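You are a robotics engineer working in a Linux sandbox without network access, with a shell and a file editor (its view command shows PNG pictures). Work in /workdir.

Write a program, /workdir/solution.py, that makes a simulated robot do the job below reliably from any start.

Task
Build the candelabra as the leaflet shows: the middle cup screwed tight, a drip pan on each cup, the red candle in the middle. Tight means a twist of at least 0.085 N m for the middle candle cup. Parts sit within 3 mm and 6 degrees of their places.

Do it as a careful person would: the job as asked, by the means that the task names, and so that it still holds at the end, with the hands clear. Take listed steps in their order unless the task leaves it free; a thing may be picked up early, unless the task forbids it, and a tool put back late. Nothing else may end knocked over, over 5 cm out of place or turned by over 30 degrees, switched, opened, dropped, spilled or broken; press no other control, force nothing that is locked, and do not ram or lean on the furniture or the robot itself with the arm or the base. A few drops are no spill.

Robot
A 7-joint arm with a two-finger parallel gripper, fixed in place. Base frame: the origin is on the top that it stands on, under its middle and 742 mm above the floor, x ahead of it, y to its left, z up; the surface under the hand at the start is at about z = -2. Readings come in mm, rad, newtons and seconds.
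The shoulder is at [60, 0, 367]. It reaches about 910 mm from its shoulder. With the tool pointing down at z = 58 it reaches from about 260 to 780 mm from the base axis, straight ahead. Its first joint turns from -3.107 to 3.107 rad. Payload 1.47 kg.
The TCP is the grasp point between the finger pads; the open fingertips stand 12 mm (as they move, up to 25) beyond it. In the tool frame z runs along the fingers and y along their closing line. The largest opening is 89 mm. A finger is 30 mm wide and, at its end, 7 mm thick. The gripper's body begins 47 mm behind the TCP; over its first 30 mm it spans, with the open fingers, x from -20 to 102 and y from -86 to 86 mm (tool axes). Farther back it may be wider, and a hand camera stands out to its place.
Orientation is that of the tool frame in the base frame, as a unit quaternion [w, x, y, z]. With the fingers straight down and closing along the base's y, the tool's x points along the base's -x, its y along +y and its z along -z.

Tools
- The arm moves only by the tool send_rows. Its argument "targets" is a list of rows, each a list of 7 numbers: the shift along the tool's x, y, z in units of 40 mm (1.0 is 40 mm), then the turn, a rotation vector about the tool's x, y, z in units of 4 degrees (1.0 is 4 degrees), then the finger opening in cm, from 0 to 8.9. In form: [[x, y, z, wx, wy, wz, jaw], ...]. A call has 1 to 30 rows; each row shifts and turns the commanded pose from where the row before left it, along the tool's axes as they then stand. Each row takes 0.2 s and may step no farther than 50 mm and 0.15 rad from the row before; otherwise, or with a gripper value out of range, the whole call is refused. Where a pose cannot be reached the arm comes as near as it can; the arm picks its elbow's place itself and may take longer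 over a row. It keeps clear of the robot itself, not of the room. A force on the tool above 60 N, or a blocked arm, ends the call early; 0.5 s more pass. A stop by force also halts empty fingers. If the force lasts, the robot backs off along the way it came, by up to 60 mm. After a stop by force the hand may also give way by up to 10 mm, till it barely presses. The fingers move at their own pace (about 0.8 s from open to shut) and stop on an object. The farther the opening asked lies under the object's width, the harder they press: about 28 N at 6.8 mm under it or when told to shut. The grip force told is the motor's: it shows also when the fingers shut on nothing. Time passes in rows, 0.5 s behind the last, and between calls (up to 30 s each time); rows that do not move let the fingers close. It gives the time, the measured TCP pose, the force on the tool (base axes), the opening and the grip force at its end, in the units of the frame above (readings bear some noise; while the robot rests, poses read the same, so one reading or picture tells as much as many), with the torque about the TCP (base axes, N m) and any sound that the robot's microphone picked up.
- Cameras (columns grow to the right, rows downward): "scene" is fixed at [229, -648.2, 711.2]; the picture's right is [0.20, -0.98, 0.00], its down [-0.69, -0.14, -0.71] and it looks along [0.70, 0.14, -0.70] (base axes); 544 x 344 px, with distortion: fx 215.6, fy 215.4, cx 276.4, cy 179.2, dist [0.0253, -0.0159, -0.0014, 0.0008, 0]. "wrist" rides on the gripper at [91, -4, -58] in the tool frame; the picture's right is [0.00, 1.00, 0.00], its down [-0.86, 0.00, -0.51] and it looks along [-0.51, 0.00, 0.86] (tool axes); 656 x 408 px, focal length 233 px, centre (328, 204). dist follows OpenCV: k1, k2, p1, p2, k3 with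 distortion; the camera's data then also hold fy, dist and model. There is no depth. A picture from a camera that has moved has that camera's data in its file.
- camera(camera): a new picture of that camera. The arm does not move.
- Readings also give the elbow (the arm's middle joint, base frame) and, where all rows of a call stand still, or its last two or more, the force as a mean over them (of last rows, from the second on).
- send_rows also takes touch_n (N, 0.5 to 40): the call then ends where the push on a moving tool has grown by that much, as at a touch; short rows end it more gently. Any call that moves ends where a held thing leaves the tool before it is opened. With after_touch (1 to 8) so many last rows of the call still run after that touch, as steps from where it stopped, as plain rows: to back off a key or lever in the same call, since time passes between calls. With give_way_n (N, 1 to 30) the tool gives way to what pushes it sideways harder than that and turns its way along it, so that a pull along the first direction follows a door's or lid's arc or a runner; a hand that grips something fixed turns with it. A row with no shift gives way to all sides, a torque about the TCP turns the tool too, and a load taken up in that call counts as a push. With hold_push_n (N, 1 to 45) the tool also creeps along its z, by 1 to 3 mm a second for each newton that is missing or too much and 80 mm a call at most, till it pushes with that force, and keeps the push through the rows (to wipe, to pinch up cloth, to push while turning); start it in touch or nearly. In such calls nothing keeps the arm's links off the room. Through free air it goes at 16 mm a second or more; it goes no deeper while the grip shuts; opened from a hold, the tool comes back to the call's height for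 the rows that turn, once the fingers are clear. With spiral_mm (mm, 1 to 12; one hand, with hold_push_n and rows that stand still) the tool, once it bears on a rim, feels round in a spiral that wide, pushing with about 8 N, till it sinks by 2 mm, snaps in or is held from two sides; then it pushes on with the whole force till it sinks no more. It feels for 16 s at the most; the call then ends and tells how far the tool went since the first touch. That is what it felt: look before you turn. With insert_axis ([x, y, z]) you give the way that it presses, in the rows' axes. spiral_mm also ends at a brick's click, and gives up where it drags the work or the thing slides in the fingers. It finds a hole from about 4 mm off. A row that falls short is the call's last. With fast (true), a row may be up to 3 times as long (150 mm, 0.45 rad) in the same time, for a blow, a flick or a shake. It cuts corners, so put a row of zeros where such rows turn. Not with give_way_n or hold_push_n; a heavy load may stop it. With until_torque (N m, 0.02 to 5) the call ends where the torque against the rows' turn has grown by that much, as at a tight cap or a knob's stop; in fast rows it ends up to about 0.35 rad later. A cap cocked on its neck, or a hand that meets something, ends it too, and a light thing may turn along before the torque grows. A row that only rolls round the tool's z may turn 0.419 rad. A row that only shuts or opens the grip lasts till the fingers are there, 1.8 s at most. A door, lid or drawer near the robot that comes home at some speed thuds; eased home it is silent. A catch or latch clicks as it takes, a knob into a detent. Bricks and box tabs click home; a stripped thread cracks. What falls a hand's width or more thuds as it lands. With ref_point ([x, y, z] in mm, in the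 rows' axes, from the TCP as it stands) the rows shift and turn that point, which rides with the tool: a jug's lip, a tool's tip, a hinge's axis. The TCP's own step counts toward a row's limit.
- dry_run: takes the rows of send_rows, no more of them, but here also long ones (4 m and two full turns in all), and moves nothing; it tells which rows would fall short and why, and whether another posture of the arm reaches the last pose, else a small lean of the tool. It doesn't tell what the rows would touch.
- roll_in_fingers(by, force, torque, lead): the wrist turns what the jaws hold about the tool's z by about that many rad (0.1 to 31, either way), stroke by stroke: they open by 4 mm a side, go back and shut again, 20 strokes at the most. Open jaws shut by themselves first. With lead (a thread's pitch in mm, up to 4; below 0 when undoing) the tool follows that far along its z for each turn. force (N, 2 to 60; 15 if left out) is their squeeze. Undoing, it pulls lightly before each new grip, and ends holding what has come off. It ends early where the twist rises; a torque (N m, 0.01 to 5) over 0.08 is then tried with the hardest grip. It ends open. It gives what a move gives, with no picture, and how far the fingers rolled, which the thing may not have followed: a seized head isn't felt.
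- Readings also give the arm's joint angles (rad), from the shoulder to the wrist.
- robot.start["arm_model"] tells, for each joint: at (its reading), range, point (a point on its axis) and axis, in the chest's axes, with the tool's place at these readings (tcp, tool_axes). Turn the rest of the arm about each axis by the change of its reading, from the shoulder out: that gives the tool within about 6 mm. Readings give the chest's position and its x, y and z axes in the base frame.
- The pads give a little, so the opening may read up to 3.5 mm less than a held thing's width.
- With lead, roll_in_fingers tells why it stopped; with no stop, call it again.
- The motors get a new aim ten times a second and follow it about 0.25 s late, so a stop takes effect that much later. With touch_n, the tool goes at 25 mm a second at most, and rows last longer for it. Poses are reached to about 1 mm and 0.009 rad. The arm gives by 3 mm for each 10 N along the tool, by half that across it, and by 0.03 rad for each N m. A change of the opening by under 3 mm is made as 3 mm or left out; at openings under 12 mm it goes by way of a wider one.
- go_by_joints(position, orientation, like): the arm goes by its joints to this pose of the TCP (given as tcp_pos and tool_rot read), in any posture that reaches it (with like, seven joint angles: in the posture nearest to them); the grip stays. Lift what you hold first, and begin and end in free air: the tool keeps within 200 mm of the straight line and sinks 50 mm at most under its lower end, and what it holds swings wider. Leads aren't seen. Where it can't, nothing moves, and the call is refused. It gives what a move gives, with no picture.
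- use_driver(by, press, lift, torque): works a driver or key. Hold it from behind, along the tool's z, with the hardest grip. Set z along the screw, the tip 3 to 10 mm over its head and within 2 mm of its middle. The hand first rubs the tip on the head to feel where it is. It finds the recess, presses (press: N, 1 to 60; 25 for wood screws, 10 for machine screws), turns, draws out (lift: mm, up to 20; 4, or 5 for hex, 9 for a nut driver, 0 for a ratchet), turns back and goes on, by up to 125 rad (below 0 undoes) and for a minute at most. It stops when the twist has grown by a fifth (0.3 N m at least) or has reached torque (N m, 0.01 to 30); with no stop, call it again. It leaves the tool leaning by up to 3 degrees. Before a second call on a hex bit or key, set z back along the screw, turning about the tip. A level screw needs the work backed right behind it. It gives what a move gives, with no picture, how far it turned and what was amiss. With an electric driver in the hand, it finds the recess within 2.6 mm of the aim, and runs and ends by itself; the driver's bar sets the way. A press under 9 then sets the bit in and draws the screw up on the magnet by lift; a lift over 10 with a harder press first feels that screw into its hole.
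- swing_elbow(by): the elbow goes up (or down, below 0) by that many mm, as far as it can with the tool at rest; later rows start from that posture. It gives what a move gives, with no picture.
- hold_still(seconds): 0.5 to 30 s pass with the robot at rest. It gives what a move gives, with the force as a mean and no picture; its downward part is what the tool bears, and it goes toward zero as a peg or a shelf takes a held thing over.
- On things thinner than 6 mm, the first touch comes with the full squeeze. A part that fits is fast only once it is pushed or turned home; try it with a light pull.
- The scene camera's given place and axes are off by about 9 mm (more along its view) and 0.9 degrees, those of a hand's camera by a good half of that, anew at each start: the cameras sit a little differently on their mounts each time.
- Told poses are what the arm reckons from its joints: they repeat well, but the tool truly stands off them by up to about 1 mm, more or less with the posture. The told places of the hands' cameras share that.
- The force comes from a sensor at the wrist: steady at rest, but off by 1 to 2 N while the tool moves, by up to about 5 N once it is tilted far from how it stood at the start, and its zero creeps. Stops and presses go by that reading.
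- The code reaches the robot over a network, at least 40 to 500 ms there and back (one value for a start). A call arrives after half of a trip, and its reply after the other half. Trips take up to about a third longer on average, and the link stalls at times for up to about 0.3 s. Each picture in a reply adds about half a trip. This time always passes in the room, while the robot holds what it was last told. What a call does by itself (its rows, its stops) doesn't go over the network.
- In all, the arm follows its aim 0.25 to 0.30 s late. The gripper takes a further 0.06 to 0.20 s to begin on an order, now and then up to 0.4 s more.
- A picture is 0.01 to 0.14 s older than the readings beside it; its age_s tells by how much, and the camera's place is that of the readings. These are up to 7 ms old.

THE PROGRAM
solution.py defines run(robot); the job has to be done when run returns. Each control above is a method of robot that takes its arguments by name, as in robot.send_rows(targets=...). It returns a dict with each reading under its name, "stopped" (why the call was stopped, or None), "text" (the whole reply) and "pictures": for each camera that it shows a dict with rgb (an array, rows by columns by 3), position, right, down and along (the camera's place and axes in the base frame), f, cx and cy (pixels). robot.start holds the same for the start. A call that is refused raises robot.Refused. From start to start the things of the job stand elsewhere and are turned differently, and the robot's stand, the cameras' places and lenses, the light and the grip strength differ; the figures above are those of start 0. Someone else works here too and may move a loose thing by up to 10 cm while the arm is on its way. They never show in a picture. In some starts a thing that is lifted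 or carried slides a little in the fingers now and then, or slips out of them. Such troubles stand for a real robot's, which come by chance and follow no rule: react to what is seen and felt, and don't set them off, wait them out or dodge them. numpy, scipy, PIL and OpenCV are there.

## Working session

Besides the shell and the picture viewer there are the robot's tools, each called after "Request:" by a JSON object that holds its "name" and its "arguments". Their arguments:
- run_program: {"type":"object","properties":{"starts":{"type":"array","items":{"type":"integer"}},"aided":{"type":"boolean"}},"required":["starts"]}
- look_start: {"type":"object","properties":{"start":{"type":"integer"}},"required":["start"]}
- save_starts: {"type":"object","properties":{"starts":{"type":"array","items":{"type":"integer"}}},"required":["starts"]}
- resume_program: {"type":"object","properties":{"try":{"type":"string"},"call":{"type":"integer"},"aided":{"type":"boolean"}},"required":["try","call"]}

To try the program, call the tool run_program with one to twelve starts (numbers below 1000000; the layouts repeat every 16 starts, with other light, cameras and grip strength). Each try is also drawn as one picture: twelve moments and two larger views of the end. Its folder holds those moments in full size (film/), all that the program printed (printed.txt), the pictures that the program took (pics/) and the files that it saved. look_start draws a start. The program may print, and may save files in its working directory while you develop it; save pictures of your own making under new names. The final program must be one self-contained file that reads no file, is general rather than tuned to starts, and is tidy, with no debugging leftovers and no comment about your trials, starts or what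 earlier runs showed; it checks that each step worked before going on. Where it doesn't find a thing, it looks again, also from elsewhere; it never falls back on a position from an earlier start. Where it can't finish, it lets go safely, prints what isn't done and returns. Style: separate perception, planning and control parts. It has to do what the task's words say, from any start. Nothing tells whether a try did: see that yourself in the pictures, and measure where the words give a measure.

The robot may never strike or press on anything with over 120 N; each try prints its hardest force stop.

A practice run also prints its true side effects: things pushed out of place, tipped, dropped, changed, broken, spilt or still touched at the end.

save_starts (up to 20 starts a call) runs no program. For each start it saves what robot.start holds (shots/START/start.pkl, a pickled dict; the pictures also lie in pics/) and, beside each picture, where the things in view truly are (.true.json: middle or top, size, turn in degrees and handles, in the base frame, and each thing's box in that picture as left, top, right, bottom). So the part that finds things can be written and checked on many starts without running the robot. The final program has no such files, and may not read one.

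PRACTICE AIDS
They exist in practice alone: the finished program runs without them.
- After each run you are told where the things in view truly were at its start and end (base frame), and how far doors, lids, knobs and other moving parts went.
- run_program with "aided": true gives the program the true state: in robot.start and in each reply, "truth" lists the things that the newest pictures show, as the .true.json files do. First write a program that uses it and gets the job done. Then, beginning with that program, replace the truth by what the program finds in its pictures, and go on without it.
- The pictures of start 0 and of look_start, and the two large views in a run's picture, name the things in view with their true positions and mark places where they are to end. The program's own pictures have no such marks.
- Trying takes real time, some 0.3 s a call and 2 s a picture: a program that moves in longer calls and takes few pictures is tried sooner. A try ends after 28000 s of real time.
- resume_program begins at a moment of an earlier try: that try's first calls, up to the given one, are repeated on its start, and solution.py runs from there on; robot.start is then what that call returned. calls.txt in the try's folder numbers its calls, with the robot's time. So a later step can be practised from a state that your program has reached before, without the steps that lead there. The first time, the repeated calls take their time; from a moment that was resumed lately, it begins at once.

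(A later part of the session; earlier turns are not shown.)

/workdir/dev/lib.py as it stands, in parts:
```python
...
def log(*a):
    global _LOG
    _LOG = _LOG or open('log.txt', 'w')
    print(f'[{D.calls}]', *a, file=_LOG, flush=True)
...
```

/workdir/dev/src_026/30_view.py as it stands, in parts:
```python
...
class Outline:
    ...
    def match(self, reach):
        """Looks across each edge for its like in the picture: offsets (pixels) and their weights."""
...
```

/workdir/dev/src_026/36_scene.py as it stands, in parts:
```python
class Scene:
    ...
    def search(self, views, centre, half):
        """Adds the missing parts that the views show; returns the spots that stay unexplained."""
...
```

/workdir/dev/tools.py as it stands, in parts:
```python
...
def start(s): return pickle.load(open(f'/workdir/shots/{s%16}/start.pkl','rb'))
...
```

```bash
cd /workdir && n=$(grep -n "until_torque" runs/026_start26/log.txt | sed -n 11p | cut -d: -f1); sed -n "$((n)),$((n+16))p" runs/026_start26/log.txt | sed -E 's/ +send//; s/\{.until_torque.: 0.085\}//; s/stopped in row/row/; s/the torque grew.*//' | cut -c1-190; python3 - <<'P'
import re
for s in (16,17,18,19,24,25,27,29,31,32):
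    t={int(l.split()[0]):float(l.split()[1]) for l in open(f'/workdir/runs/026_start{s}/calls.txt') if l[0].isdigit()}
    L=[l for l in open(f'/workdir/runs/026_start{s}/log.txt') if 'until_torque' in l]
    o=[]
    for l in L[-2:]:
        c=int(l[1:l.index(']')]);r=re.search(r'row (\d+)',l);o.append(f"{t[c]-t[c-1]:.1f}s n={re.search(r'n=(\d+)',l)[1]} row={r and r[1]} T={re.search(r'Tz=(\S+)',l)[1]}")
    print(s,o)
P
```

```text
[794] n=30 sum=[ 0. -0. -0.]  t=1824 p=[473.4 344.7 162.4] F=[-0.8 -2.5  2.5] w=28.5 Tz=0.0   
[795] n=1 sum=[0. 0. 0.]  t=1827 p=[473.3 344.7 162.5] F=[-0.4  1.2  2.3] w=45.3 Tz=0.0   
[796] n=19 sum=[1.49 0.82 3.77]  t=1831 p=[474.8 347.4 158.5] F=[-0.9  1.1  2. ] w=45.3 Tz=-0.02   
[797] n=1 sum=[-0. -0. -0.]  t=1833 p=[469.6 348.3 160.1] F=[-10.7  -2.1   8.2] w=29.1 Tz=-0.04   
[798] n=30 sum=[-0.  0. -0.]  t=1841 p=[475.5 343.9 159.6] F=[-3.2 -6.   6.2] w=29.1 Tz=0.03   
[799] n=1 sum=[ 0. -0.  0.]  t=1843 p=[475.2 342.5 159.4] F=[-0.8  0.8  2.3] w=45.6 Tz=-0.02   
[800]     hold  t=1845 p=[475.2 342.5 159.3] F=[-0.8  0.8  2.3] w=45.6 Tz=-0.01   
[801] n=1 sum=[-0.  0. -0.]  t=1846 p=[475.2 342.5 159.3] F=[-0.8  0.9  2.3] w=29.1 Tz=-0.02   
[802] n=1 sum=[-0.  0. -0.]  t=1848 p=[475.5 343.8 159.8] F=[-2.8 -6.6  7.1] w=29.1 Tz=0.03   
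[803] n=1 sum=[-0.  0. -0.]  t=1849 p=[475.6 343.9 159.8] F=[-2.9 -6.5  6.8] w=29.1 Tz=0.04   
[804] n=1 sum=[-0. -0. -0.]  t=1850 p=[475.5 343.7 159.7] F=[-2.6 -5.7  6.2] w=29.1 Tz=0.02   
[805] n=1 sum=[-0. -0. -0.]  t=1851 p=[475.6 344.  159.9] F=[-2.9 -6.2  7. ] w=29.1 Tz=0.04   
[806] n=1 sum=[ 0. -0. -0.]  t=1852 p=[475.8 344.3 159.9] F=[-3.1 -6.4  6.8] w=29.1 Tz=0.02   
[807] n=1 sum=[-0.  0. -0.]  t=1854 p=[475.3 343.5 159.6] F=[-3.6 -6.2  6.2] w=29.1 Tz=0.04   
[808] n=1 sum=[ 0.  0. -0.]  t=1855 p=[475.4 344.2 159.8] F=[-3.1 -6.4  6.8] w=29.1 Tz=0.01   
[809] n=1 sum=[ 0. -0.  0.]  t=1856 p=[475.  343.5 159.4] F=[-4.5 -7.3  6.8] w=29.1 Tz=0.04   
[810] n=1 sum=[ 0. -0. -0.]  t=1857 p=[475.5 344.4 159.5] F=[-4.1 -5.9  7.2] w=29.1 Tz=0.02   
16 ['6.6s n=30 row=None T=-0.03', '3.0s n=30 row=10 T=-0.12']
17 ['7.1s n=30 row=None T=-0.03', '5.4s n=30 row=18 T=-0.1']
18 ['7.4s n=30 row=None T=-0.04', '2.3s n=30 row=7 T=-0.11']
19 ['6.6s n=30 row=None T=0.01', '7.5s n=30 row=30 T=-0.05']
24 ['6.8s n=30 row=None T=0.01', '3.4s n=30 row=13 T=-0.08']
25 ['6.8s n=30 row=None T=0.04', '1.8s n=30 row=3 T=-0.03']
27 ['6.8s n=30 row=None T=0.0', '4.9s n=30 row=20 T=-0.07']
29 ['7.3s n=30 row=None T=-0.02', '1.9s n=30 row=5 T=-0.1']
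31 ['6.6s n=30 row=None T=0.0', '3.5s n=30 row=13 T=-0.11']
32 ['8.3s n=30 row=None T=0.0', '2.1s n=30 row=6 T=-0.12']
```

```bash
cd /workdir && grep -E "until_torque" runs/026_start26/log.txt | head -12 | sed -E 's/.*(p=\[[^]]*\] F=\[[^]]*\]).*/\1/' | tr '\n' '|'; echo; grep -n "follow_work" runs/026_start17/log.txt | grep -E "v11[0-5]" | cut -c1-170; grep -n until_torque runs/026_start17/log.txt | head -1 | cut -c1-40; cat > dev/e10.py <<'P'
import numpy as np
def run(robot):
    def yaw():
        t=robot.camera(camera='wrist')['truth']
        return [(round(x['yaw']),x['tilt']) for x in t if 'foot' in x['name']]
    w=robot.start['gripper_width']; print('start',w,yaw(),robot.start['joint angles'][6])
    jaw=(27.0-9)/10
    for i in range(16):
        r=robot.send_rows(targets=[[0,0,0,0,0,0.56,jaw]]*2)
        print(i,r['joint angles'][6],r['torque'],r['ft_force'],r['gripper_width'],yaw(),r.get('sound'))
P
cp dev/e10.py solution.py
```

```text
p=[473.2 347.  162.3] F=[-1.1 -2.8  0. ]|p=[473.3 346.6 162.4] F=[-1.1 -2.7  2.8]|p=[473.1 346.3 162.4] F=[-0.7 -3.7  2.3]|p=[473.3 346.6 162.3] F=[-0.9 -2.6  2.3]|p=[473.3 345.9 162.8] F=[-2.1 -2.9  2.8]|p=[472.6 346.6 162. ] F=[-1.  -1.9  2.7]|p=[473.1 347.  162.4] F=[-2.5 -2.4  2.7]|p=[473.2 346.4 162.4] F=[-1.8 -3.5  2.8]|p=[473.1 346.5 162.1] F=[-1.8 -2.8  2.2]|p=[473.1 346.7 161.9] F=[-0.9 -2.1  2. ]|p=[473.4 344.7 162.4] F=[-0.8 -2.5  2.5]|p=[475.5 343.9 159.6] F=[-3.2 -6.   6.2]|
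804:[521] follow_work [[v111]] -> True <foot [509.15 -60.28  58.63] s=0.971 tilt=0.0 yaw=43.6 | candelabra foot err=[ 0.15  0.72 -0.37] tilt=0 yaw=134.0> 
810:[524] follow_work [[v112]] -> True <foot [509.11 -60.54  58.63] s=0.971 tilt=0.0 yaw=43.6 | candelabra foot err=[ 0.11  0.46 -0.37] tilt=0 yaw=134.0> 
818:[528] follow_work [[v113]] -> True <foot [508.55 -60.59  58.63] s=0.971 tilt=0.0 yaw=43.7 | candelabra foot err=[ 0.55  0.41 -0.37] tilt=0 yaw=134.0> 
889:[596] follow_work [[v114]] -> False <foot [508.55 -60.59  58.63] s=0.971 tilt=0.0 yaw=43.7 | candelabra foot err=[-0.45  0.41 -0.37] tilt=0 yaw=-173.0> 
821:[531]     send n=30 sum=[0. 0. 0.] {
```

Request:
{"name": "resume_program", "arguments": {"try": "026_start17", "call": 586, "aided": true}}

```text
start 17: the program ran to its end; ended at 1208 s after 33 calls; force stops 0; side effects: candle cup is still touched; picture: runs/027_start17/film.png
truly, at the start (base frame, mm): candelabra foot middle [508.0, -61.0, 59.0], turned 134.0 degrees; wooden column middle [368.0, 47.0, 14.0], turned 4.0 degrees; brass hub middle [595.0, 63.0, 8.0], turned 71.0 degrees; candle arm middle [681.0, -74.0, 24.0], turned -131.0 degrees; candle arm middle [497.0, -285.0, 24.0], turned -23.0 degrees; candle arm middle [712.0, -347.0, 24.0], turned -117.0 degrees; candle arm middle [581.0, -370.0, 24.0], turned -63.0 degrees; flanged wooden collar middle [831.0, -250.0, 8.0], turned 12.0 degrees; drip pan middle [527.0, 163.0, 1.0], turned -27.0 degrees; green candle middle [243.0, 114.0, 50.0], turned -51.0 degrees; drip pan middle [450.0, 217.0, 1.0], turned 161.0 degrees; green candle middle [269.0, 80.0, 50.0], turned 13.0 degrees; drip pan middle [395.0, 280.0, 1.0], turned 136.0 degrees; green candle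 middle [192.0, 183.0, 50.0], turned 76.0 degrees; drip pan middle [424.0, 79.0, 1.0], turned 67.0 degrees; green candle middle [294.0, 45.0, 50.0], turned -149.0 degrees
truly, at the end (base frame, mm): candelabra foot middle [509.0, -62.0, 59.0], turned -171.0 degrees; wooden column middle [509.0, -61.0, 29.0], turned 49.0 degrees; brass hub middle [509.0, -62.0, 62.0], turned 99.0 degrees; candle arm middle [565.0, -53.0, 77.0], turned 9.0 degrees; candle arm middle [501.0, -5.0, 77.0], turned 99.0 degrees; candle arm middle [518.0, -117.0, 79.0], turned -81.0 degrees; candle arm middle [453.0, -70.0, 79.0], turned -171.0 degrees; flanged wooden collar middle [509.0, -61.0, 97.0], turned 174.0 degrees; drip pan middle [527.0, 163.0, 1.0], turned -27.0 degrees; green candle middle [243.0, 114.0, 50.0], turned -51.0 degrees; drip pan middle [450.0, 217.0, 1.0], turned 161.0 degrees; green candle middle [269.0, 80.0, 50.0], turned 13.0 degrees; drip pan middle [395.0, 280.0, 1.0], turned 136.0 degrees; green candle middle [192.0, 183.0, 50.0], turned 76.0 degrees; drip pan middle [424.0, 79.0, 1.0], turned 67.0 degrees; green candle middle [294.0, 45.0, 50.0], turned -149.0 degrees
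start 27.3 [(-171, 0)] -1.124
0 -1.047 [0.03, 0.05, -0.01] [0.4, -0.1, -0.1] 27.3 [(-171, 0)] None
1 -0.972 [0.0, 0.04, -0.02] [0.3, -0.1, 0.4] 27.3 [(-171, 0)] None
2 -0.899 [0.03, 0.04, -0.02] [0.3, -0.5, 0.3] 27.3 [(-171, 0)] None
3 -0.826 [0.01, 0.04, 0.0] [0.4, 0.0, 0.4] 27.3 [(-171, 0)] None
4 -0.745 [0.0, 0.08, -0.02] [0.5, -0.2, -0.1] 27.3 [(-171, 0)] None
5 -0.668 [-0.01, 0.05, -0.02] [0.3, -0.3, -0.3] 27.3 [(-171, 0)] None
6 -0.592 [0.02, 0.01, -0.03] [0.1, 0.0, 0.3] 27.3 [(-171, 0)] None
7 -0.517 [0.0, 0.01, -0.01] [0.1, -0.3, -0.1] 27.3 [(-171, 0)] None
8 -0.443 [0.07, 0.0, -0.01] [0.0, -0.9, 0.0] 27.3 [(-171, 0)] None
9 -0.37 [0.06, 0.04, 0.0] [0.2, -0.3, 0.0] 27.3 [(-171, 0)] None
10 -0.297 [0.05, 0.06, -0.01] [0.3, -0.5, 0.0] 27.3 [(-171, 0)] None
11 -0.222 [0.04, 0.04, -0.01] [0.2, -0.7, -0.1] 27.3 [(-171, 0)] None
12 -0.147 [0.03, 0.03, 0.02] [0.2, -0.1, 0.2] 27.3 [(-171, 0)] None
13 -0.068 [0.0, 0.09, 0.03] [0.5, -0.3, 0.4] 27.3 [(-171, 0)] None
14 0.005 [-0.02, 0.07, 0.03] [0.3, -0.3, -0.1] 27.3 [(-171, 0)] None
15 0.075 [0.08, 0.02, 0.06] [0.1, -0.4, 0.1] 27.3 [(-171, 0)] None
```

```bash
cd /workdir && sed -n '812,826p' runs/026_start17/log.txt | sed -E 's/ +send//; s/\{.until_torque.: 0.085\}//; s/stopped in row/row/; s/the torque grew.*//' | cut -c1-200; cat > dev/e10.py <<'P'
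import numpy as np
def run(robot):
    def yaw():
        t=robot.camera(camera='wrist')['truth']
        return [(x['name'][-4:],round(x['yaw']),x['tilt'],x['centre'][2]) for x in t if 'foot' in x['name'] or 'cup' in x['name']]
    w=robot.start['gripper_width']; print('start',w,yaw(),robot.start['joint angles'][6])
    jaw=(27.0-9)/10
    for i in range(15):
        r=robot.send_rows(targets=[[0,0,0,0,0,1.12,jaw]]*2)
        print(i,r['joint angles'][6],r['torque'][2],r['ft_force'],r['gripper_width'],yaw(),r.get('sound'))
P
cp dev/e10.py solution.py
```

```text
[525] n=2 sum=[-0.03 -1.21  8.25] {'touch_n': 2.8} t=980 p=[508.9 -61.1 165.2] F=[ 0.1 -0.4 -0.9] w=27.3 Tz=-0.02   
[526] n=30 sum=[-0.02 -0.02 18.4 ] {'touch_n': 1.5} t=985 p=[507.9 -60.8 155.5] F=[-1.2 -0.1 -1. ] w=27.3 Tz=0.0 row 18: TOUCH's line, as far along as the tool got  
[526] lower  -> 5.59 at 1.5 N dev=[-0.49 -0.22] rel=[-0.49 -0.22] 
[527]     hold  t=986 p=[507.9 -60.8 155.5] F=[-1.9  0.2 -1.3] w=27.3 Tz=0.0   
[528] hold 0.91 seen=190 moved [ 0.24 -0.01 -0.04] deg [-0.01  0.45 -0.01] <middle cup [508.46 -60.62 134.32] s=0.971 tilt=0.5 yaw=-1.5 >
[528] view 113
[528] follow_work [[v113]] -> True <foot [508.55 -60.59  58.63] s=0.971 tilt=0.0 yaw=43.7 | candelabra foot err=[ 0.55  0.41 -0.37] tilt=0 yaw=134.0> 
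[529] n=8 sum=[0. 0. 0.]  t=989 p=[508.9 -61.1 155.4] F=[ 0.2 -1.2 -0.3] w=27.3 Tz=-0.13   
[530] n=1 sum=[0. 0. 0.]  t=990 p=[508.9 -61.1 155.4] F=[ 0.3 -2.1 -0.4] w=27.3 Tz=-0.1   
[531] n=30 sum=[0. 0. 0.]  t=997 p=[509.  -60.6 155.1] F=[ 0.8  0.2 -3.2] w=27.3 Tz=-0.02   
[532] n=1 sum=[ 0. -0.  0.]  t=998 p=[508.7 -60.9 155.7] F=[-0.1 -0.2  0.1] w=42.5 Tz=-0.01   
[533] n=19 sum=[0.01 0.03 0.35]  t=1002 p=[508.6 -60.6 155.5] F=[-0.1 -0.6 -0.5] w=42.5 Tz=-0.02   
[534] n=1 sum=[ 0.  0. -0.]  t=1004 p=[508.8 -60.8 155.5] F=[ 0.7 -0.5 -0.5] w=26.5 Tz=-0.02   
[535] n=30 sum=[ 0.  0. -0.]  t=1011 p=[508.9 -60.8 155.2] F=[ 1.1 -0.6 -0.4] w=26.5 Tz=-0.01   
[536] n=1 sum=[ 0. -0.  0.]  t=1012 p=[508.6 -60.9 155.9] F=[ 0.1 -0.6 -0.2] w=42.9 Tz=-0.01   
```

Request:
{"name": "resume_program", "arguments": {"try": "026_start17", "call": 530, "aided": true}}

```text
start 17: the program ran to its end; ended at 1010 s after 31 calls; force stops 0; side effects: candle cup is still touched; picture: runs/028_start17/film.png
truly, at the start (base frame, mm): candelabra foot middle [508.0, -61.0, 59.0], turned 134.0 degrees; wooden column middle [368.0, 47.0, 14.0], turned 4.0 degrees; brass hub middle [595.0, 63.0, 8.0], turned 71.0 degrees; candle arm middle [681.0, -74.0, 24.0], turned -131.0 degrees; candle arm middle [497.0, -285.0, 24.0], turned -23.0 degrees; candle arm middle [712.0, -347.0, 24.0], turned -117.0 degrees; candle arm middle [581.0, -370.0, 24.0], turned -63.0 degrees; flanged wooden collar middle [831.0, -250.0, 8.0], turned 12.0 degrees; drip pan middle [527.0, 163.0, 1.0], turned -27.0 degrees; green candle middle [243.0, 114.0, 50.0], turned -51.0 degrees; drip pan middle [450.0, 217.0, 1.0], turned 161.0 degrees; green candle middle [269.0, 80.0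, 50.0], turned 13.0 degrees; drip pan middle [395.0, 280.0, 1.0], turned 136.0 degrees; green candle middle [192.0, 183.0, 50.0], turned 76.0 degrees; drip pan middle [424.0, 79.0, 1.0], turned 67.0 degrees; green candle middle [294.0, 45.0, 50.0], turned -149.0 degrees
truly, at the end (base frame, mm): candelabra foot middle [509.0, -61.0, 59.0], turned -171.0 degrees; wooden column middle [509.0, -61.0, 29.0], turned 49.0 degrees; brass hub middle [509.0, -61.0, 62.0], turned 99.0 degrees; candle arm middle [565.0, -53.0, 77.0], turned 9.0 degrees; candle arm middle [501.0, -5.0, 77.0], turned 99.0 degrees; candle arm middle [518.0, -117.0, 79.0], turned -81.0 degrees; candle arm middle [454.0, -70.0, 79.0], turned -171.0 degrees; flanged wooden collar middle [510.0, -61.0, 97.0], turned 174.0 degrees; drip pan middle [527.0, 163.0, 1.0], turned -27.0 degrees; green candle middle [243.0, 114.0, 50.0], turned -51.0 degrees; drip pan middle [450.0, 217.0, 1.0], turned 161.0 degrees; green candle middle [269.0, 80.0, 50.0], turned 13.0 degrees; drip pan middle [395.0, 280.0, 1.0], turned 136.0 degrees; green candle middle [192.0, 183.0, 50.0], turned 76.0 degrees; drip pan middle [424.0, 79.0, 1.0], turned 67.0 degrees; green candle middle [294.0, 45.0, 50.0], turned -149.0 degrees
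start 27.3 [('foot', -171, 0, 59.0)] -1.141
0 -0.991 -0.03 [0.3, -1.4, -0.1] 27.3 [('foot', -171, 0, 59.0)] None
1 -0.838 -0.02 [0.8, -0.6, -3.0] 27.3 [('foot', -171, 0, 59.0)] None
2 -0.688 -0.03 [0.5, 0.0, -3.2] 27.3 [('foot', -171, 0, 59.0)] None
3 -0.538 -0.01 [0.6, -0.6, -3.2] 27.3 [('foot', -171, 0, 59.0)] None
4 -0.387 -0.03 [0.8, 0.1, -3.2] 27.3 [('foot', -171, 0, 59.0)] None
5 -0.236 -0.03 [0.3, -0.4, -3.2] 27.3 [('foot', -171, 0, 59.0)] None
6 -0.082 -0.03 [0.4, -0.3, -3.1] 27.3 [('foot', -171, 0, 59.0)] None
7 0.068 -0.02 [0.1, 0.3, -3.2] 27.3 [('foot', -171, 0, 59.0)] None
8 0.218 -0.01 [0.4, -0.4, -3.0] 27.3 [('foot', -171, 0, 59.0)] None
9 0.37 -0.03 [0.4, 0.0, -3.6] 27.3 [('foot', -171, 0, 59.0)] None
10 0.518 -0.01 [0.5, -0.2, -3.3] 27.3 [('foot', -171, 0, 59.0)] None
11 0.668 -0.02 [0.6, -0.4, -3.1] 27.3 [('foot', -171, 0, 59.0)] None
12 0.82 -0.01 [0.6, -0.1, -3.0] 27.3 [('foot', -171, 0, 59.0)] None
13 0.972 -0.02 [0.2, 0.4, -3.3] 27.3 [('foot', -171, 0, 59.0)] None
14 1.122 -0.02 [0.4, 0.4, -3.4] 27.3 [('foot', -171, 0, 59.0)] None
```

```bash
cd /workdir; n=$(grep -n "until_torque" runs/026_start26/log.txt | sed -n 1p | cut -d: -f1); (sed -n "$((n-5)),$((n+4))p" runs/026_start26/log.txt; echo; sed -n "$((n+32)),$((n+42))p" runs/026_start26/log.txt) | sed -E 's/ +send//; s/\{.until_torque.: 0.085\}//; s/stopped in row/row/; s/the torque grew.*//' | cut -c1-170
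```

```text
[751] hold 0.83 seen=158 moved [ 0.57 -0.02 -0.18] deg [ 0.02  0.6  -0.01] <middle cup [472.27 347.89 145.24] s=1.049 tilt=0.9 yaw=36.9 >
[751] view 149
[751] follow_work [[v149]] -> True <foot [472.2  347.97  61.85] s=1.049 tilt=0.0 yaw=21.9 | candelabra foot err=[-0.8   0.97 -0.15] tilt=0 yaw=-158.0> 
[752] n=10 sum=[-0. -0.  0.]  t=1651 p=[473.1 346.7 162.3] F=[-0.8 -1.9  0.4] w=29.1 Tz=-0.38   
[753] n=1 sum=[ 0. -0. -0.]  t=1652 p=[473.1 346.7 162.3] F=[-0.6 -1.9  0.1] w=29.1 Tz=-0.38   
[754] n=30 sum=[-0. -0. -0.]  t=1661 p=[473.2 347.  162.3] F=[-1.1 -2.8  0. ] w=29.1 Tz=-0.02   
[755] n=1 sum=[ 0. -0. -0.]  t=1662 p=[473.1 347.5 163.2] F=[-0.9  0.2  2.3] w=45.6 Tz=-0.02   
[756] n=19 sum=[0.04 0.01 0.28]  t=1667 p=[473.5 347.3 162.8] F=[-0.3  0.4  2.1] w=45.6 Tz=-0.01   
[757] n=1 sum=[ 0.  0. -0.]  t=1669 p=[472.4 347.2 162.5] F=[-3.1 -0.7  3.5] w=29.1 Tz=-0.04   
[758] n=30 sum=[ 0. -0. -0.]  t=1680 p=[473.3 346.6 162.4] F=[-1.1 -2.7  2.8] w=28.8 Tz=0.0   

[786] n=30 sum=[-0. -0.  0.]  t=1792 p=[473.1 346.5 162.1] F=[-1.8 -2.8  2.2] w=28.8 Tz=-0.02   
[787] n=1 sum=[ 0. -0. -0.]  t=1794 p=[473.2 347.6 162.5] F=[-0.6  0.4  2.4] w=45.3 Tz=-0.01   
[788] n=19 sum=[0.04 0.01 0.28]  t=1798 p=[472.7 347.8 162.8] F=[-0.3  0.8  1.9] w=45.3 Tz=0.0   
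[789] n=1 sum=[-0.  0. -0.]  t=1800 p=[472.4 347.4 162.8] F=[-1.2  0.4  2.5] w=29.7 Tz=0.0   
[790] n=30 sum=[-0.  0. -0.]  t=1807 p=[473.1 346.7 161.9] F=[-0.9 -2.1  2. ] w=29.1 Tz=0.0   
[791] n=1 sum=[-0. -0. -0.]  t=1809 p=[472.7 347.6 163. ] F=[-0.6  0.4  2.3] w=44.7 Tz=-0.02   
[792] n=19 sum=[0.04 0.01 0.28]  t=1814 p=[473.  347.7 163. ] F=[-0.4  0.7  2.5] w=44.7 Tz=-0.02   
[793] n=1 sum=[ 0. -0. -0.]  t=1815 p=[471.2 347.6 163.2] F=[-4.5 -0.5  4.6] w=28.8 Tz=-0.02   
[794] n=30 sum=[ 0. -0. -0.]  t=1824 p=[473.4 344.7 162.4] F=[-0.8 -2.5  2.5] w=28.5 Tz=0.0   
[795] n=1 sum=[0. 0. 0.]  t=1827 p=[473.3 344.7 162.5] F=[-0.4  1.2  2.3] w=45.3 Tz=0.0   
[796] n=19 sum=[1.49 0.82 3.77]  t=1831 p=[474.8 347.4 158.5] F=[-0.9  1.1  2. ] w=45.3 Tz=-0.02   
```

```bash
cd /workdir && python3 - <<'P'
import re,glob
for d in sorted(glob.glob('runs/02[345]_start*')):
    L=open(d+'/log.txt').read().split('\n')
    idx=[i for i,l in enumerate(L) if re.match(r'\[\d+\] +roll',l)]
    if not idx: continue
    def yaw(r):
        for l in r:
            m=re.search(r'candelabra foot err=(\[.*?\]) tilt=\d+ yaw=(\S+)>',l)
            if m: return float(m[2]),m[1]
        return 0,''
    a=yaw(L[idx[0]::-1]);b=yaw(L[idx[-1]:])
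    j=[i for i,l in enumerate(L) if 'tighten' in l and i>idx[-1]]
    T=[re.search(r'Tz=(\S+)',l)[1] for l in L[idx[-1]:j[0]] if 'Tz=' in l] if j else ''
    print(d[5:],len(idx),'spin',(b[0]-a[0]+180)%360-180,b[1],' '.join(T))
P
grep -A14 "roll {" runs/025_start20/log.txt | tail -32 | cut -c1-260 | grep -vE "chest|elbow|joint|tool_rot|tcp_pos|gripper|clock"
```

```text
023_start0 3 spin -17.0 [-0.09 -1.03  0.68] 
023_start4 3 spin -13.0 [ 1.27 -0.43  0.08] 
023_start6 4 spin -7.0 [-0.46 -0.31  0.46] 
023_start7 9 spin 137.0 [-0.97  1.03 -0.68] 
024_start10 3 spin -17.0 [0.6  0.21 0.68] 0.0 0.0 0.0 0.12 0.19 0.0
024_start11 3 spin -3.0 [-0.39  1.14 -0.62] 0.01 0.01 0.0 0.11 0.21 0.01
024_start12 3 spin -18.0 [ 0.02 -0.2   0.34] 0.0 0.01 0.01 0.09 0.18 0.01
024_start13 7 spin 35.0 [0.44 0.71 0.66] 
024_start14 3 spin 0.0 [-0.22 -0.33  0.02] -0.01 -0.01 -0.01 0.08 0.12 -0.02
024_start15 4 spin -12.0 [ 1.25  0.11 -1.1 ] 0.02 0.02 0.02 0.13 0.16 0.02
024_start2 3 spin -20.0 [1.54 1.1  0.1 ] -0.01 -0.01 0.0 0.08 0.08 0.18 -0.02
024_start3 3 spin -90.0 [ 0.75 -0.67  0.21] 0.0 0.0 -0.01 0.1 0.11 0.17 0.0
024_start5 3 spin -20.0 [ 0.93 -0.79 -0.74] 0.01 0.01 0.01 0.07 0.08 0.08 0.06 0.06 0.07 0.07 0.13 0.3 0.0
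024_start8 3 spin -26.0 [0.94 1.4  0.8 ] -0.01 0.0 -0.01 0.08 0.09 0.08 0.24 0.0
024_start9 3 spin -13.0 [-0.75  0.44  0.89] 0.02 0.02 0.01 0.08 0.07 0.06 0.07 0.07 0.26 0.01
025_start1 3 spin 25.0 [0.64 0.52 0.13] 0.01 0.01 0.01 0.01 0.12 0.28 0.03
025_start13 3 spin 41.0 [0.43 0.42 0.82] 0.0 0.0 0.0 -0.01 0.07 0.07 0.07 0.06 0.07 0.16 0.0
025_start15 3 spin 50.0 [-0.4  -0.1  -1.05] 0.01 0.01 0.02 0.0 0.11 0.12 0.1 0.11 0.2 0.02
025_start20 3 spin 27.0 [-0.04 -0.62  0.82] 0.0 0.0 0.0 0.0 0.08 0.08 0.17 0.0
025_start21 3 spin 26.0 [ 1.5  -1.01 -0.17] -0.01 0.0 0.0 0.0 0.05 0.05 0.05 0.05 0.05 0.1 0.34 0.0
025_start22 4 spin 43.0 [ 0.98 -0.85  0.55] 0.0 0.0 0.0 0.0 0.06 0.14 -0.01
025_start23 3 spin 35.0 [-0.24  0.14 -0.07] 0.02 0.02 0.01 0.03 0.12 0.12 0.27 0.01
025_start24 3 spin 51.0 [0.29 0.23 1.  ] 0.01 0.01 0.01 0.01 0.14 0.0
025_start3 3 spin 22.0 [ 0.57 -0.38  0.19] 0.0 0.0 0.0 0.0 0.11 0.11 0.13 0.0
025_start30 3 spin 5.0 [0.01 1.08 0.06] 0.02 0.02 0.02 0.03 0.14 0.29 0.02
strokes: 6
[598]     send n=19 sum=[ 0. -0.  0.]  t=1329 p=[ 577.6 -188.5  164.6] F=[ 0.   0.7 -0.4] w=43.6 Tz=-0.01   
ft_force: [0.1, 0.2, -0.4]
mean force: [0.02, 0.35, -0.34]
torque: [-0.04, -0.02, -0.01]
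fingers rolled: 14.992
strokes: 6
[600]     send n=20 sum=[-0. -0.  0.]  t=1386 p=[ 577.2 -189.   163.7] F=[ 0.1  0.2 -0.5] w=41.9 Tz=-0.01   
ft_force: [0.1, 0.6, -0.2]
mean force: [-0.03, 0.52, -0.24]
torque: [-0.09, -0.02, 0.0]
fingers rolled: 11.065
strokes: 6
stopped: the twist at the wrist rose to the torque asked for
```

```bash
cd /workdir && cat > dev/e10.py <<'P'
import numpy as np
def run(robot):
    def yaw():
        t=robot.camera(camera='wrist')['truth']
        return [(x['name'][-4:],round(x['yaw']),x['tilt'],x['centre']) for x in t if 'foot' in x['name'] or 'collar' in x['name']]
    def p(n,r): print(n,r['clock'],r['tcp_pos'],r['tool_rot'],r['joint angles'],r['torque'][2],r['ft_force'],r['gripper_width'],yaw(),r.get('stopped'))
    p('start',robot.start)
    for i in range(2):
        p('stroke',robot.send_rows(targets=[[0,0,0,0,0,1.122,2.02]]*30,until_torque=0.085))
        p('open',robot.send_rows(targets=[[0,0,0,0,0,0,4.5]]))
        p('back',robot.send_rows(targets=[[0,0,0,0,0,-1.122*30/19,4.5]]*19))
        p('close',robot.send_rows(targets=[[0,0,0,0,0,0,2.02]]))
P
cp dev/e10.py solution.py
```

```text
(no output)
```

Request:
{"name": "resume_program", "arguments": {"try": "026_start26", "call": 793, "aided": true}}

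```text
start 26: the program ran to its end; ended at 1858 s after 17 calls; force stops 0; side effects: candle cup is still touched; picture: runs/029_start26/film.png
truly, at the start (base frame, mm): candelabra foot middle [473.0, 346.0, 62.0], turned -158.0 degrees; wooden column middle [478.0, 219.0, 14.0], turned 153.0 degrees; brass hub middle [310.0, 408.0, 7.0], turned 62.0 degrees; candle arm middle [666.0, 520.0, 2.0], turned -80.0 degrees; candle arm middle [738.0, 188.0, 24.0], turned -164.0 degrees; candle arm middle [577.0, 500.0, 24.0], turned -33.0 degrees; candle arm middle [614.0, 201.0, 24.0], turned 158.0 degrees; flanged wooden collar middle [359.0, 516.0, 7.0], turned 8.0 degrees; drip pan middle [243.0, 500.0, 0.0], turned -2.0 degrees; green candle middle [152.0, 278.0, 53.0], turned 169.0 degrees; drip pan middle [216.0, 398.0, 0.0], turned -150.0 degrees; green candle middle [106.0, 274.0, 53.0], turned 116.0 degrees; drip pan middle [56.0, 449.0, 0.0], turned -28.0 degrees; green candle middle [59.0, 270.0, 53.0], turned 113.0 degrees; drip pan middle [398.0, 220.0, 0.0], turned -35.0 degrees; green candle middle [246.0, 287.0, 53.0], turned 67.0 degrees
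truly, at the end (base frame, mm): candelabra foot middle [472.0, 344.0, 62.0], turned -93.0 degrees; wooden column middle [472.0, 344.0, 30.0], turned 126.0 degrees; brass hub middle [472.0, 344.0, 66.0], turned 87.0 degrees; candle arm middle [475.0, 406.0, 82.0], turned 87.0 degrees; candle arm middle [369.0, 332.0, 2.0], turned -95.0 degrees; candle arm middle [410.0, 348.0, 82.0], turned 177.0 degrees; candle arm middle [533.0, 341.0, 85.0], turned -3.0 degrees; flanged wooden collar middle [472.0, 344.0, 105.0], turned 60.0 degrees; drip pan middle [243.0, 500.0, 0.0], turned -2.0 degrees; green candle middle [152.0, 278.0, 53.0], turned 169.0 degrees; drip pan middle [216.0, 398.0, 0.0], turned -150.0 degrees; green candle middle [106.0, 274.0, 53.0], turned 116.0 degrees; drip pan middle [56.0, 449.0, 0.0], turned -28.0 degrees; green candle middle [59.0, 270.0, 53.0], turned 113.0 degrees; drip pan middle [398.0, 220.0, 0.0], turned -35.0 degrees; green candle middle [246.0, 287.0, 53.0], turned 67.0 degrees
start 1816.9 [470.7, 346.9, 163.5] [-0.001, 0.588, 0.809, -0.012] [0.426, 0.473, 0.3, 1.925, -0.195, 0.796, -1.049] -0.02 [-4.8, -1.5, 5.3] 29.7 [('foot', -93, 0, [472.0, 343.0, 62.0]), ('llar', 60, 2, [472.0, 343.0, 105.0])] None
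stroke 1826.2 [474.1, 344.7, 164.0] [0.007, 0.973, -0.232, -0.006] [0.819, 0.457, -0.134, 1.93, 0.087, 0.777, 1.101] 0.0 [-1.1, -4.2, 2.9] 29.7 [('foot', -94, 1, [472.0, 344.0, 63.0]), ('llar', 60, 2, [472.0, 345.0, 105.0])] None
open 1829.0 [474.1, 345.2, 164.4] [0.006, 0.972, -0.233, -0.005] [0.82, 0.456, -0.136, 1.93, 0.086, 0.777, 1.108] -0.02 [-0.9, 0.5, 2.4] 44.7 [('foot', -94, 0, [472.0, 344.0, 62.0]), ('llar', 60, 2, [472.0, 343.0, 105.0])] None
back 1834.5 [472.1, 347.6, 163.2] [0.001, 0.588, 0.809, -0.012] [0.428, 0.478, 0.298, 1.918, -0.201, 0.796, -1.045] -0.02 [-1.0, 0.7, 2.0] 44.7 [('foot', -94, 0, [472.0, 344.0, 62.0]), ('llar', 60, 2, [472.0, 343.0, 105.0])] None
close 1836.8 [470.6, 346.6, 163.4] [0.0, 0.589, 0.808, -0.014] [0.428, 0.475, 0.298, 1.923, -0.199, 0.799, -1.044] -0.01 [-5.1, -2.0, 5.1] 28.8 [('foot', -94, 0, [472.0, 344.0, 62.0]), ('llar', 60, 2, [472.0, 344.0, 105.0])] None
stroke 1845.4 [473.9, 344.9, 163.7] [0.006, 0.973, -0.232, -0.007] [0.815, 0.457, -0.133, 1.929, 0.087, 0.78, 1.101] 0.01 [-1.7, -5.5, 3.8] 28.5 [('foot', -93, 1, [472.0, 345.0, 63.0]), ('llar', 60, 2, [472.0, 345.0, 105.0])] None
open 1848.6 [473.7, 343.1, 163.2] [0.002, 0.973, -0.233, -0.008] [0.81, 0.45, -0.129, 1.943, 0.096, 0.764, 1.093] -0.01 [-0.3, 0.5, 2.3] 45.3 [('foot', -93, 0, [472.0, 344.0, 62.0]), ('llar', 60, 2, [472.0, 344.0, 105.0])] None
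back 1854.2 [473.2, 347.3, 163.6] [0.001, 0.586, 0.811, -0.011] [0.424, 0.478, 0.302, 1.918, -0.201, 0.796, -1.051] -0.03 [-0.5, 1.3, 2.2] 45.3 [('foot', -93, 0, [472.0, 344.0, 62.0]), ('llar', 60, 2, [472.0, 344.0, 105.0])] None
close 1856.7 [470.9, 346.6, 163.6] [0.0, 0.587, 0.809, -0.013] [0.424, 0.475, 0.302, 1.923, -0.201, 0.799, -1.047] -0.02 [-5.2, -2.2, 4.6] 29.7 [('foot', -93, 0, [472.0, 344.0, 62.0]), ('llar', 60, 2, [472.0, 344.0, 105.0])] None
```

```bash
cd /workdir && python3 - <<'P'
import re,glob
for d in sorted(glob.glob('runs/02[56]_start*')):
    L=open(d+'/log.txt').read().split('\n')
    idx=[i for i,l in enumerate(L) if re.match(r'\[\d+\] +roll',l) or 'until_torque' in l]
    if not idx: continue
    j=[i for i,l in enumerate(L) if 'tighten' in l and i>idx[-1]]
    T=[re.search(r'Tz=(\S+)',l)[1] for l in L[idx[-1]:j[0]] if 'Tz=' in l] if j else ''
    print(d[5:],[re.search(r'F=\[.* (\S+) *\] w.*Tz=(\S+)',l).groups() for l in L[idx[0]-2:idx[0]] if 'Tz=' in l], ' '.join(T) if '026' in d else '')
P
```

```text
025_start1 [('0.', '-0.2')] 
025_start13 [('-2.2', '-0.2')] 
025_start15 [('-0.8', '-0.24')] 
025_start20 [('-0.7', '-0.1')] 
025_start21 [('0.5', '-0.17')] 
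025_start22 [('-0.8', '-0.02')] 
025_start23 [('-2.7', '-0.25')] 
025_start24 [('-3.5', '-0.2')] 
025_start3 [('-0.6', '-0.04')] 
025_start30 [('-1.3', '-0.49')] 
026_start16 [('0.', '-0.3'), ('-0.1', '-0.31')] -0.12 -0.01 -0.01 0.0 0.1 0.1 0.09 0.1 0.11 0.11 0.1 0.11 0.1 0.1 0.11 0.11 0.1 0.12
026_start17 [('-0.3', '-0.13'), ('-0.4', '-0.1')] -0.1 -0.02 -0.02 -0.02 0.06 0.05 0.16
026_start18 [('-0.2', '-0.23'), ('-0.4', '-0.15')] -0.11 -0.01 -0.01 -0.01 0.09 0.1 0.09 0.1 0.09 0.09 0.1 0.11 0.11 0.11 0.11 0.1 0.12
026_start19 [('-1.5', '-0.26'), ('-1.6', '-0.22')] -0.05 -0.01 -0.01 0.0 0.2
026_start24 [('-0.5', '-0.29'), ('-0.1', '-0.27')] -0.08 0.02 0.02 0.01 0.11 0.1 0.12 0.12 0.13 0.13 0.14 0.14 0.14 0.14 0.13 0.15
026_start25 [('-0.8', '-0.14'), ('-0.5', '-0.08')] -0.03 0.01 0.02 0.02 0.06 0.14 0.27
026_start26 [('0.4', '-0.38'), ('0.1', '-0.38')] 0.0 -0.01 -0.02 -0.01 -0.01 -0.01 0.02 0.04 0.04 0.02 0.03 0.07 0.07 0.06 0.07 0.08 0.09 0.09 0.11
026_start27 [('-1.5', '-0.04'), ('-1.5', '-0.04')] -0.07 0.0 0.0 -0.01 0.08 0.09 0.09 0.1 0.1 0.1 0.1 0.11 0.11 0.1 0.1 0.09 0.1 0.1 0.09 0.09
026_start29 [('-1.2', '-0.11'), ('-1.7', '0.0')] -0.1 0.0 0.0 0.0 0.1 0.11 0.11 0.1 0.11 0.11 0.12 0.12 0.12 0.12 0.12 0.12 0.12 0.12 0.12 0.12
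026_start31 [('-2.1', '-0.35'), ('-2.2', '-0.29')] -0.11 -0.01 -0.01 -0.01 0.09 0.09 0.09 0.09 0.1 0.1 0.1 0.1 0.1 0.11 0.12
026_start32 [('0.2', '-0.28'), ('0.4', '-0.23')] -0.12 -0.02 -0.02 -0.01 0.07 0.09 0.09 0.08 0.08 0.09 0.1 0.11
```

```bash
cd /workdir && grep -ohE "'sound[^}]*" runs/02[3-6]_start*/log.txt | sort | uniq -c | head; grep -ohiE "crack|thud|click" runs/02[3-6]_start*/log.txt | sort | uniq -c; cat > dev/e10.py <<'P'
import numpy as np
def run(robot):
    def yaw():
        t=robot.camera(camera='wrist')['truth']
        return [round(x['yaw']) for x in t if 'foot' in x['name'] or 'collar' in x['name'] or 'hub' in x['name']]
    jaw=(27.0-9)/10
    def steps(n,d):
        o=[]
        for i in range(n):
            r=robot.send_rows(targets=[[0,0,0,0,0,d/4,jaw]]);o.append(f"{r['torque'][2]:.2f}")
            if i%5==4: o.append(str(yaw()))
        print(d,' '.join(o),r['ft_force'],r['gripper_width'])
    robot.send_rows(targets=[[0,0,0,0,0,0.56,jaw]]*22);print(yaw())
    steps(10,2);steps(30,1);steps(15,-1)
    print(robot.send_rows(targets=[[0,0,3/40,0,0,0,jaw]])['ft_force'])
    steps(35,1)
P
cp dev/e10.py solution.py
```

```text
      3 thud
```

Request:
{"name": "resume_program", "arguments": {"try": "026_start17", "call": 586, "aided": true}}

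```text
start 17: the program ran to its end; ended at 1278 s after 111 calls; force stops 0; side effects: candle cup is still touched; picture: runs/030_start17/film.png
truly, at the start (base frame, mm): candelabra foot middle [508.0, -61.0, 59.0], turned 134.0 degrees; wooden column middle [368.0, 47.0, 14.0], turned 4.0 degrees; brass hub middle [595.0, 63.0, 8.0], turned 71.0 degrees; candle arm middle [681.0, -74.0, 24.0], turned -131.0 degrees; candle arm middle [497.0, -285.0, 24.0], turned -23.0 degrees; candle arm middle [712.0, -347.0, 24.0], turned -117.0 degrees; candle arm middle [581.0, -370.0, 24.0], turned -63.0 degrees; flanged wooden collar middle [831.0, -250.0, 8.0], turned 12.0 degrees; drip pan middle [527.0, 163.0, 1.0], turned -27.0 degrees; green candle middle [243.0, 114.0, 50.0], turned -51.0 degrees; drip pan middle [450.0, 217.0, 1.0], turned 161.0 degrees; green candle middle [269.0, 80.0, 50.0], turned 13.0 degrees; drip pan middle [395.0, 280.0, 1.0], turned 136.0 degrees; green candle middle [192.0, 183.0, 50.0], turned 76.0 degrees; drip pan middle [424.0, 79.0, 1.0], turned 67.0 degrees; green candle middle [294.0, 45.0, 50.0], turned -149.0 degrees
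truly, at the end (base frame, mm): candelabra foot middle [509.0, -60.0, 59.0], turned 160.0 degrees; wooden column middle [509.0, -60.0, 29.0], turned 21.0 degrees; brass hub middle [509.0, -60.0, 62.0], turned 70.0 degrees; candle arm middle [563.0, -79.0, 77.0], turned -20.0 degrees; candle arm middle [530.0, -7.0, 77.0], turned 70.0 degrees; candle arm middle [491.0, -113.0, 79.0], turned -110.0 degrees; candle arm middle [457.0, -40.0, 79.0], turned 160.0 degrees; flanged wooden collar middle [510.0, -60.0, 97.0], turned 145.0 degrees; drip pan middle [527.0, 163.0, 1.0], turned -27.0 degrees; green candle middle [243.0, 114.0, 50.0], turned -51.0 degrees; drip pan middle [450.0, 217.0, 1.0], turned 161.0 degrees; green candle middle [269.0, 80.0, 50.0], turned 13.0 degrees; drip pan middle [395.0, 280.0, 1.0], turned 136.0 degrees; green candle middle [192.0, 183.0, 50.0], turned 76.0 degrees; drip pan middle [424.0, 79.0, 1.0], turned 67.0 degrees; green candle middle [294.0, 45.0, 50.0], turned -149.0 degrees
[-171, 99, 174]
2 -0.01 0.00 0.01 0.02 0.01 [-171, 99, 174] 0.01 0.03 0.03 0.04 0.06 [-171, 99, 174] [0.4, -0.5, 0.2] 27.3
1 0.06 0.05 0.06 0.05 0.06 [-171, 99, 174] 0.06 0.05 0.06 0.15 0.16 [-172, 98, 173] 0.14 0.18 0.16 0.17 0.16 [-177, 93, 168] 0.17 0.15 0.16 0.16 0.17 [178, 88, 163] 0.18 0.15 0.16 0.15 0.18 [173, 83, 158] 0.14 0.17 0.16 0.18 0.14 [168, 78, 153] [0.4, -0.2, 0.1] 27.3
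-1 -0.09 -0.09 -0.09 -0.08 -0.07 [168, 78, 153] -0.08 -0.07 -0.09 -0.08 -0.09 [168, 78, 153] -0.06 -0.07 -0.06 -0.06 -0.05 [168, 78, 153] [0.0, -0.1, 0.1] 27.3
[-3.6, 0.5, 6.9]
1 0.04 0.04 0.05 0.04 0.04 [168, 78, 153] 0.06 0.05 0.05 0.05 0.06 [168, 78, 153] 0.07 0.06 0.06 0.06 0.06 [168, 78, 153] 0.17 0.17 0.17 0.14 0.16 [168, 78, 153] 0.11 0.12 0.10 0.09 0.02 [168, 78, 153] 0.11 0.22 0.21 0.20 0.19 [164, 74, 149] 0.22 0.21 0.20 0.19 0.20 [160, 70, 145] [0.2, -0.8, 4.0] 26.5
```

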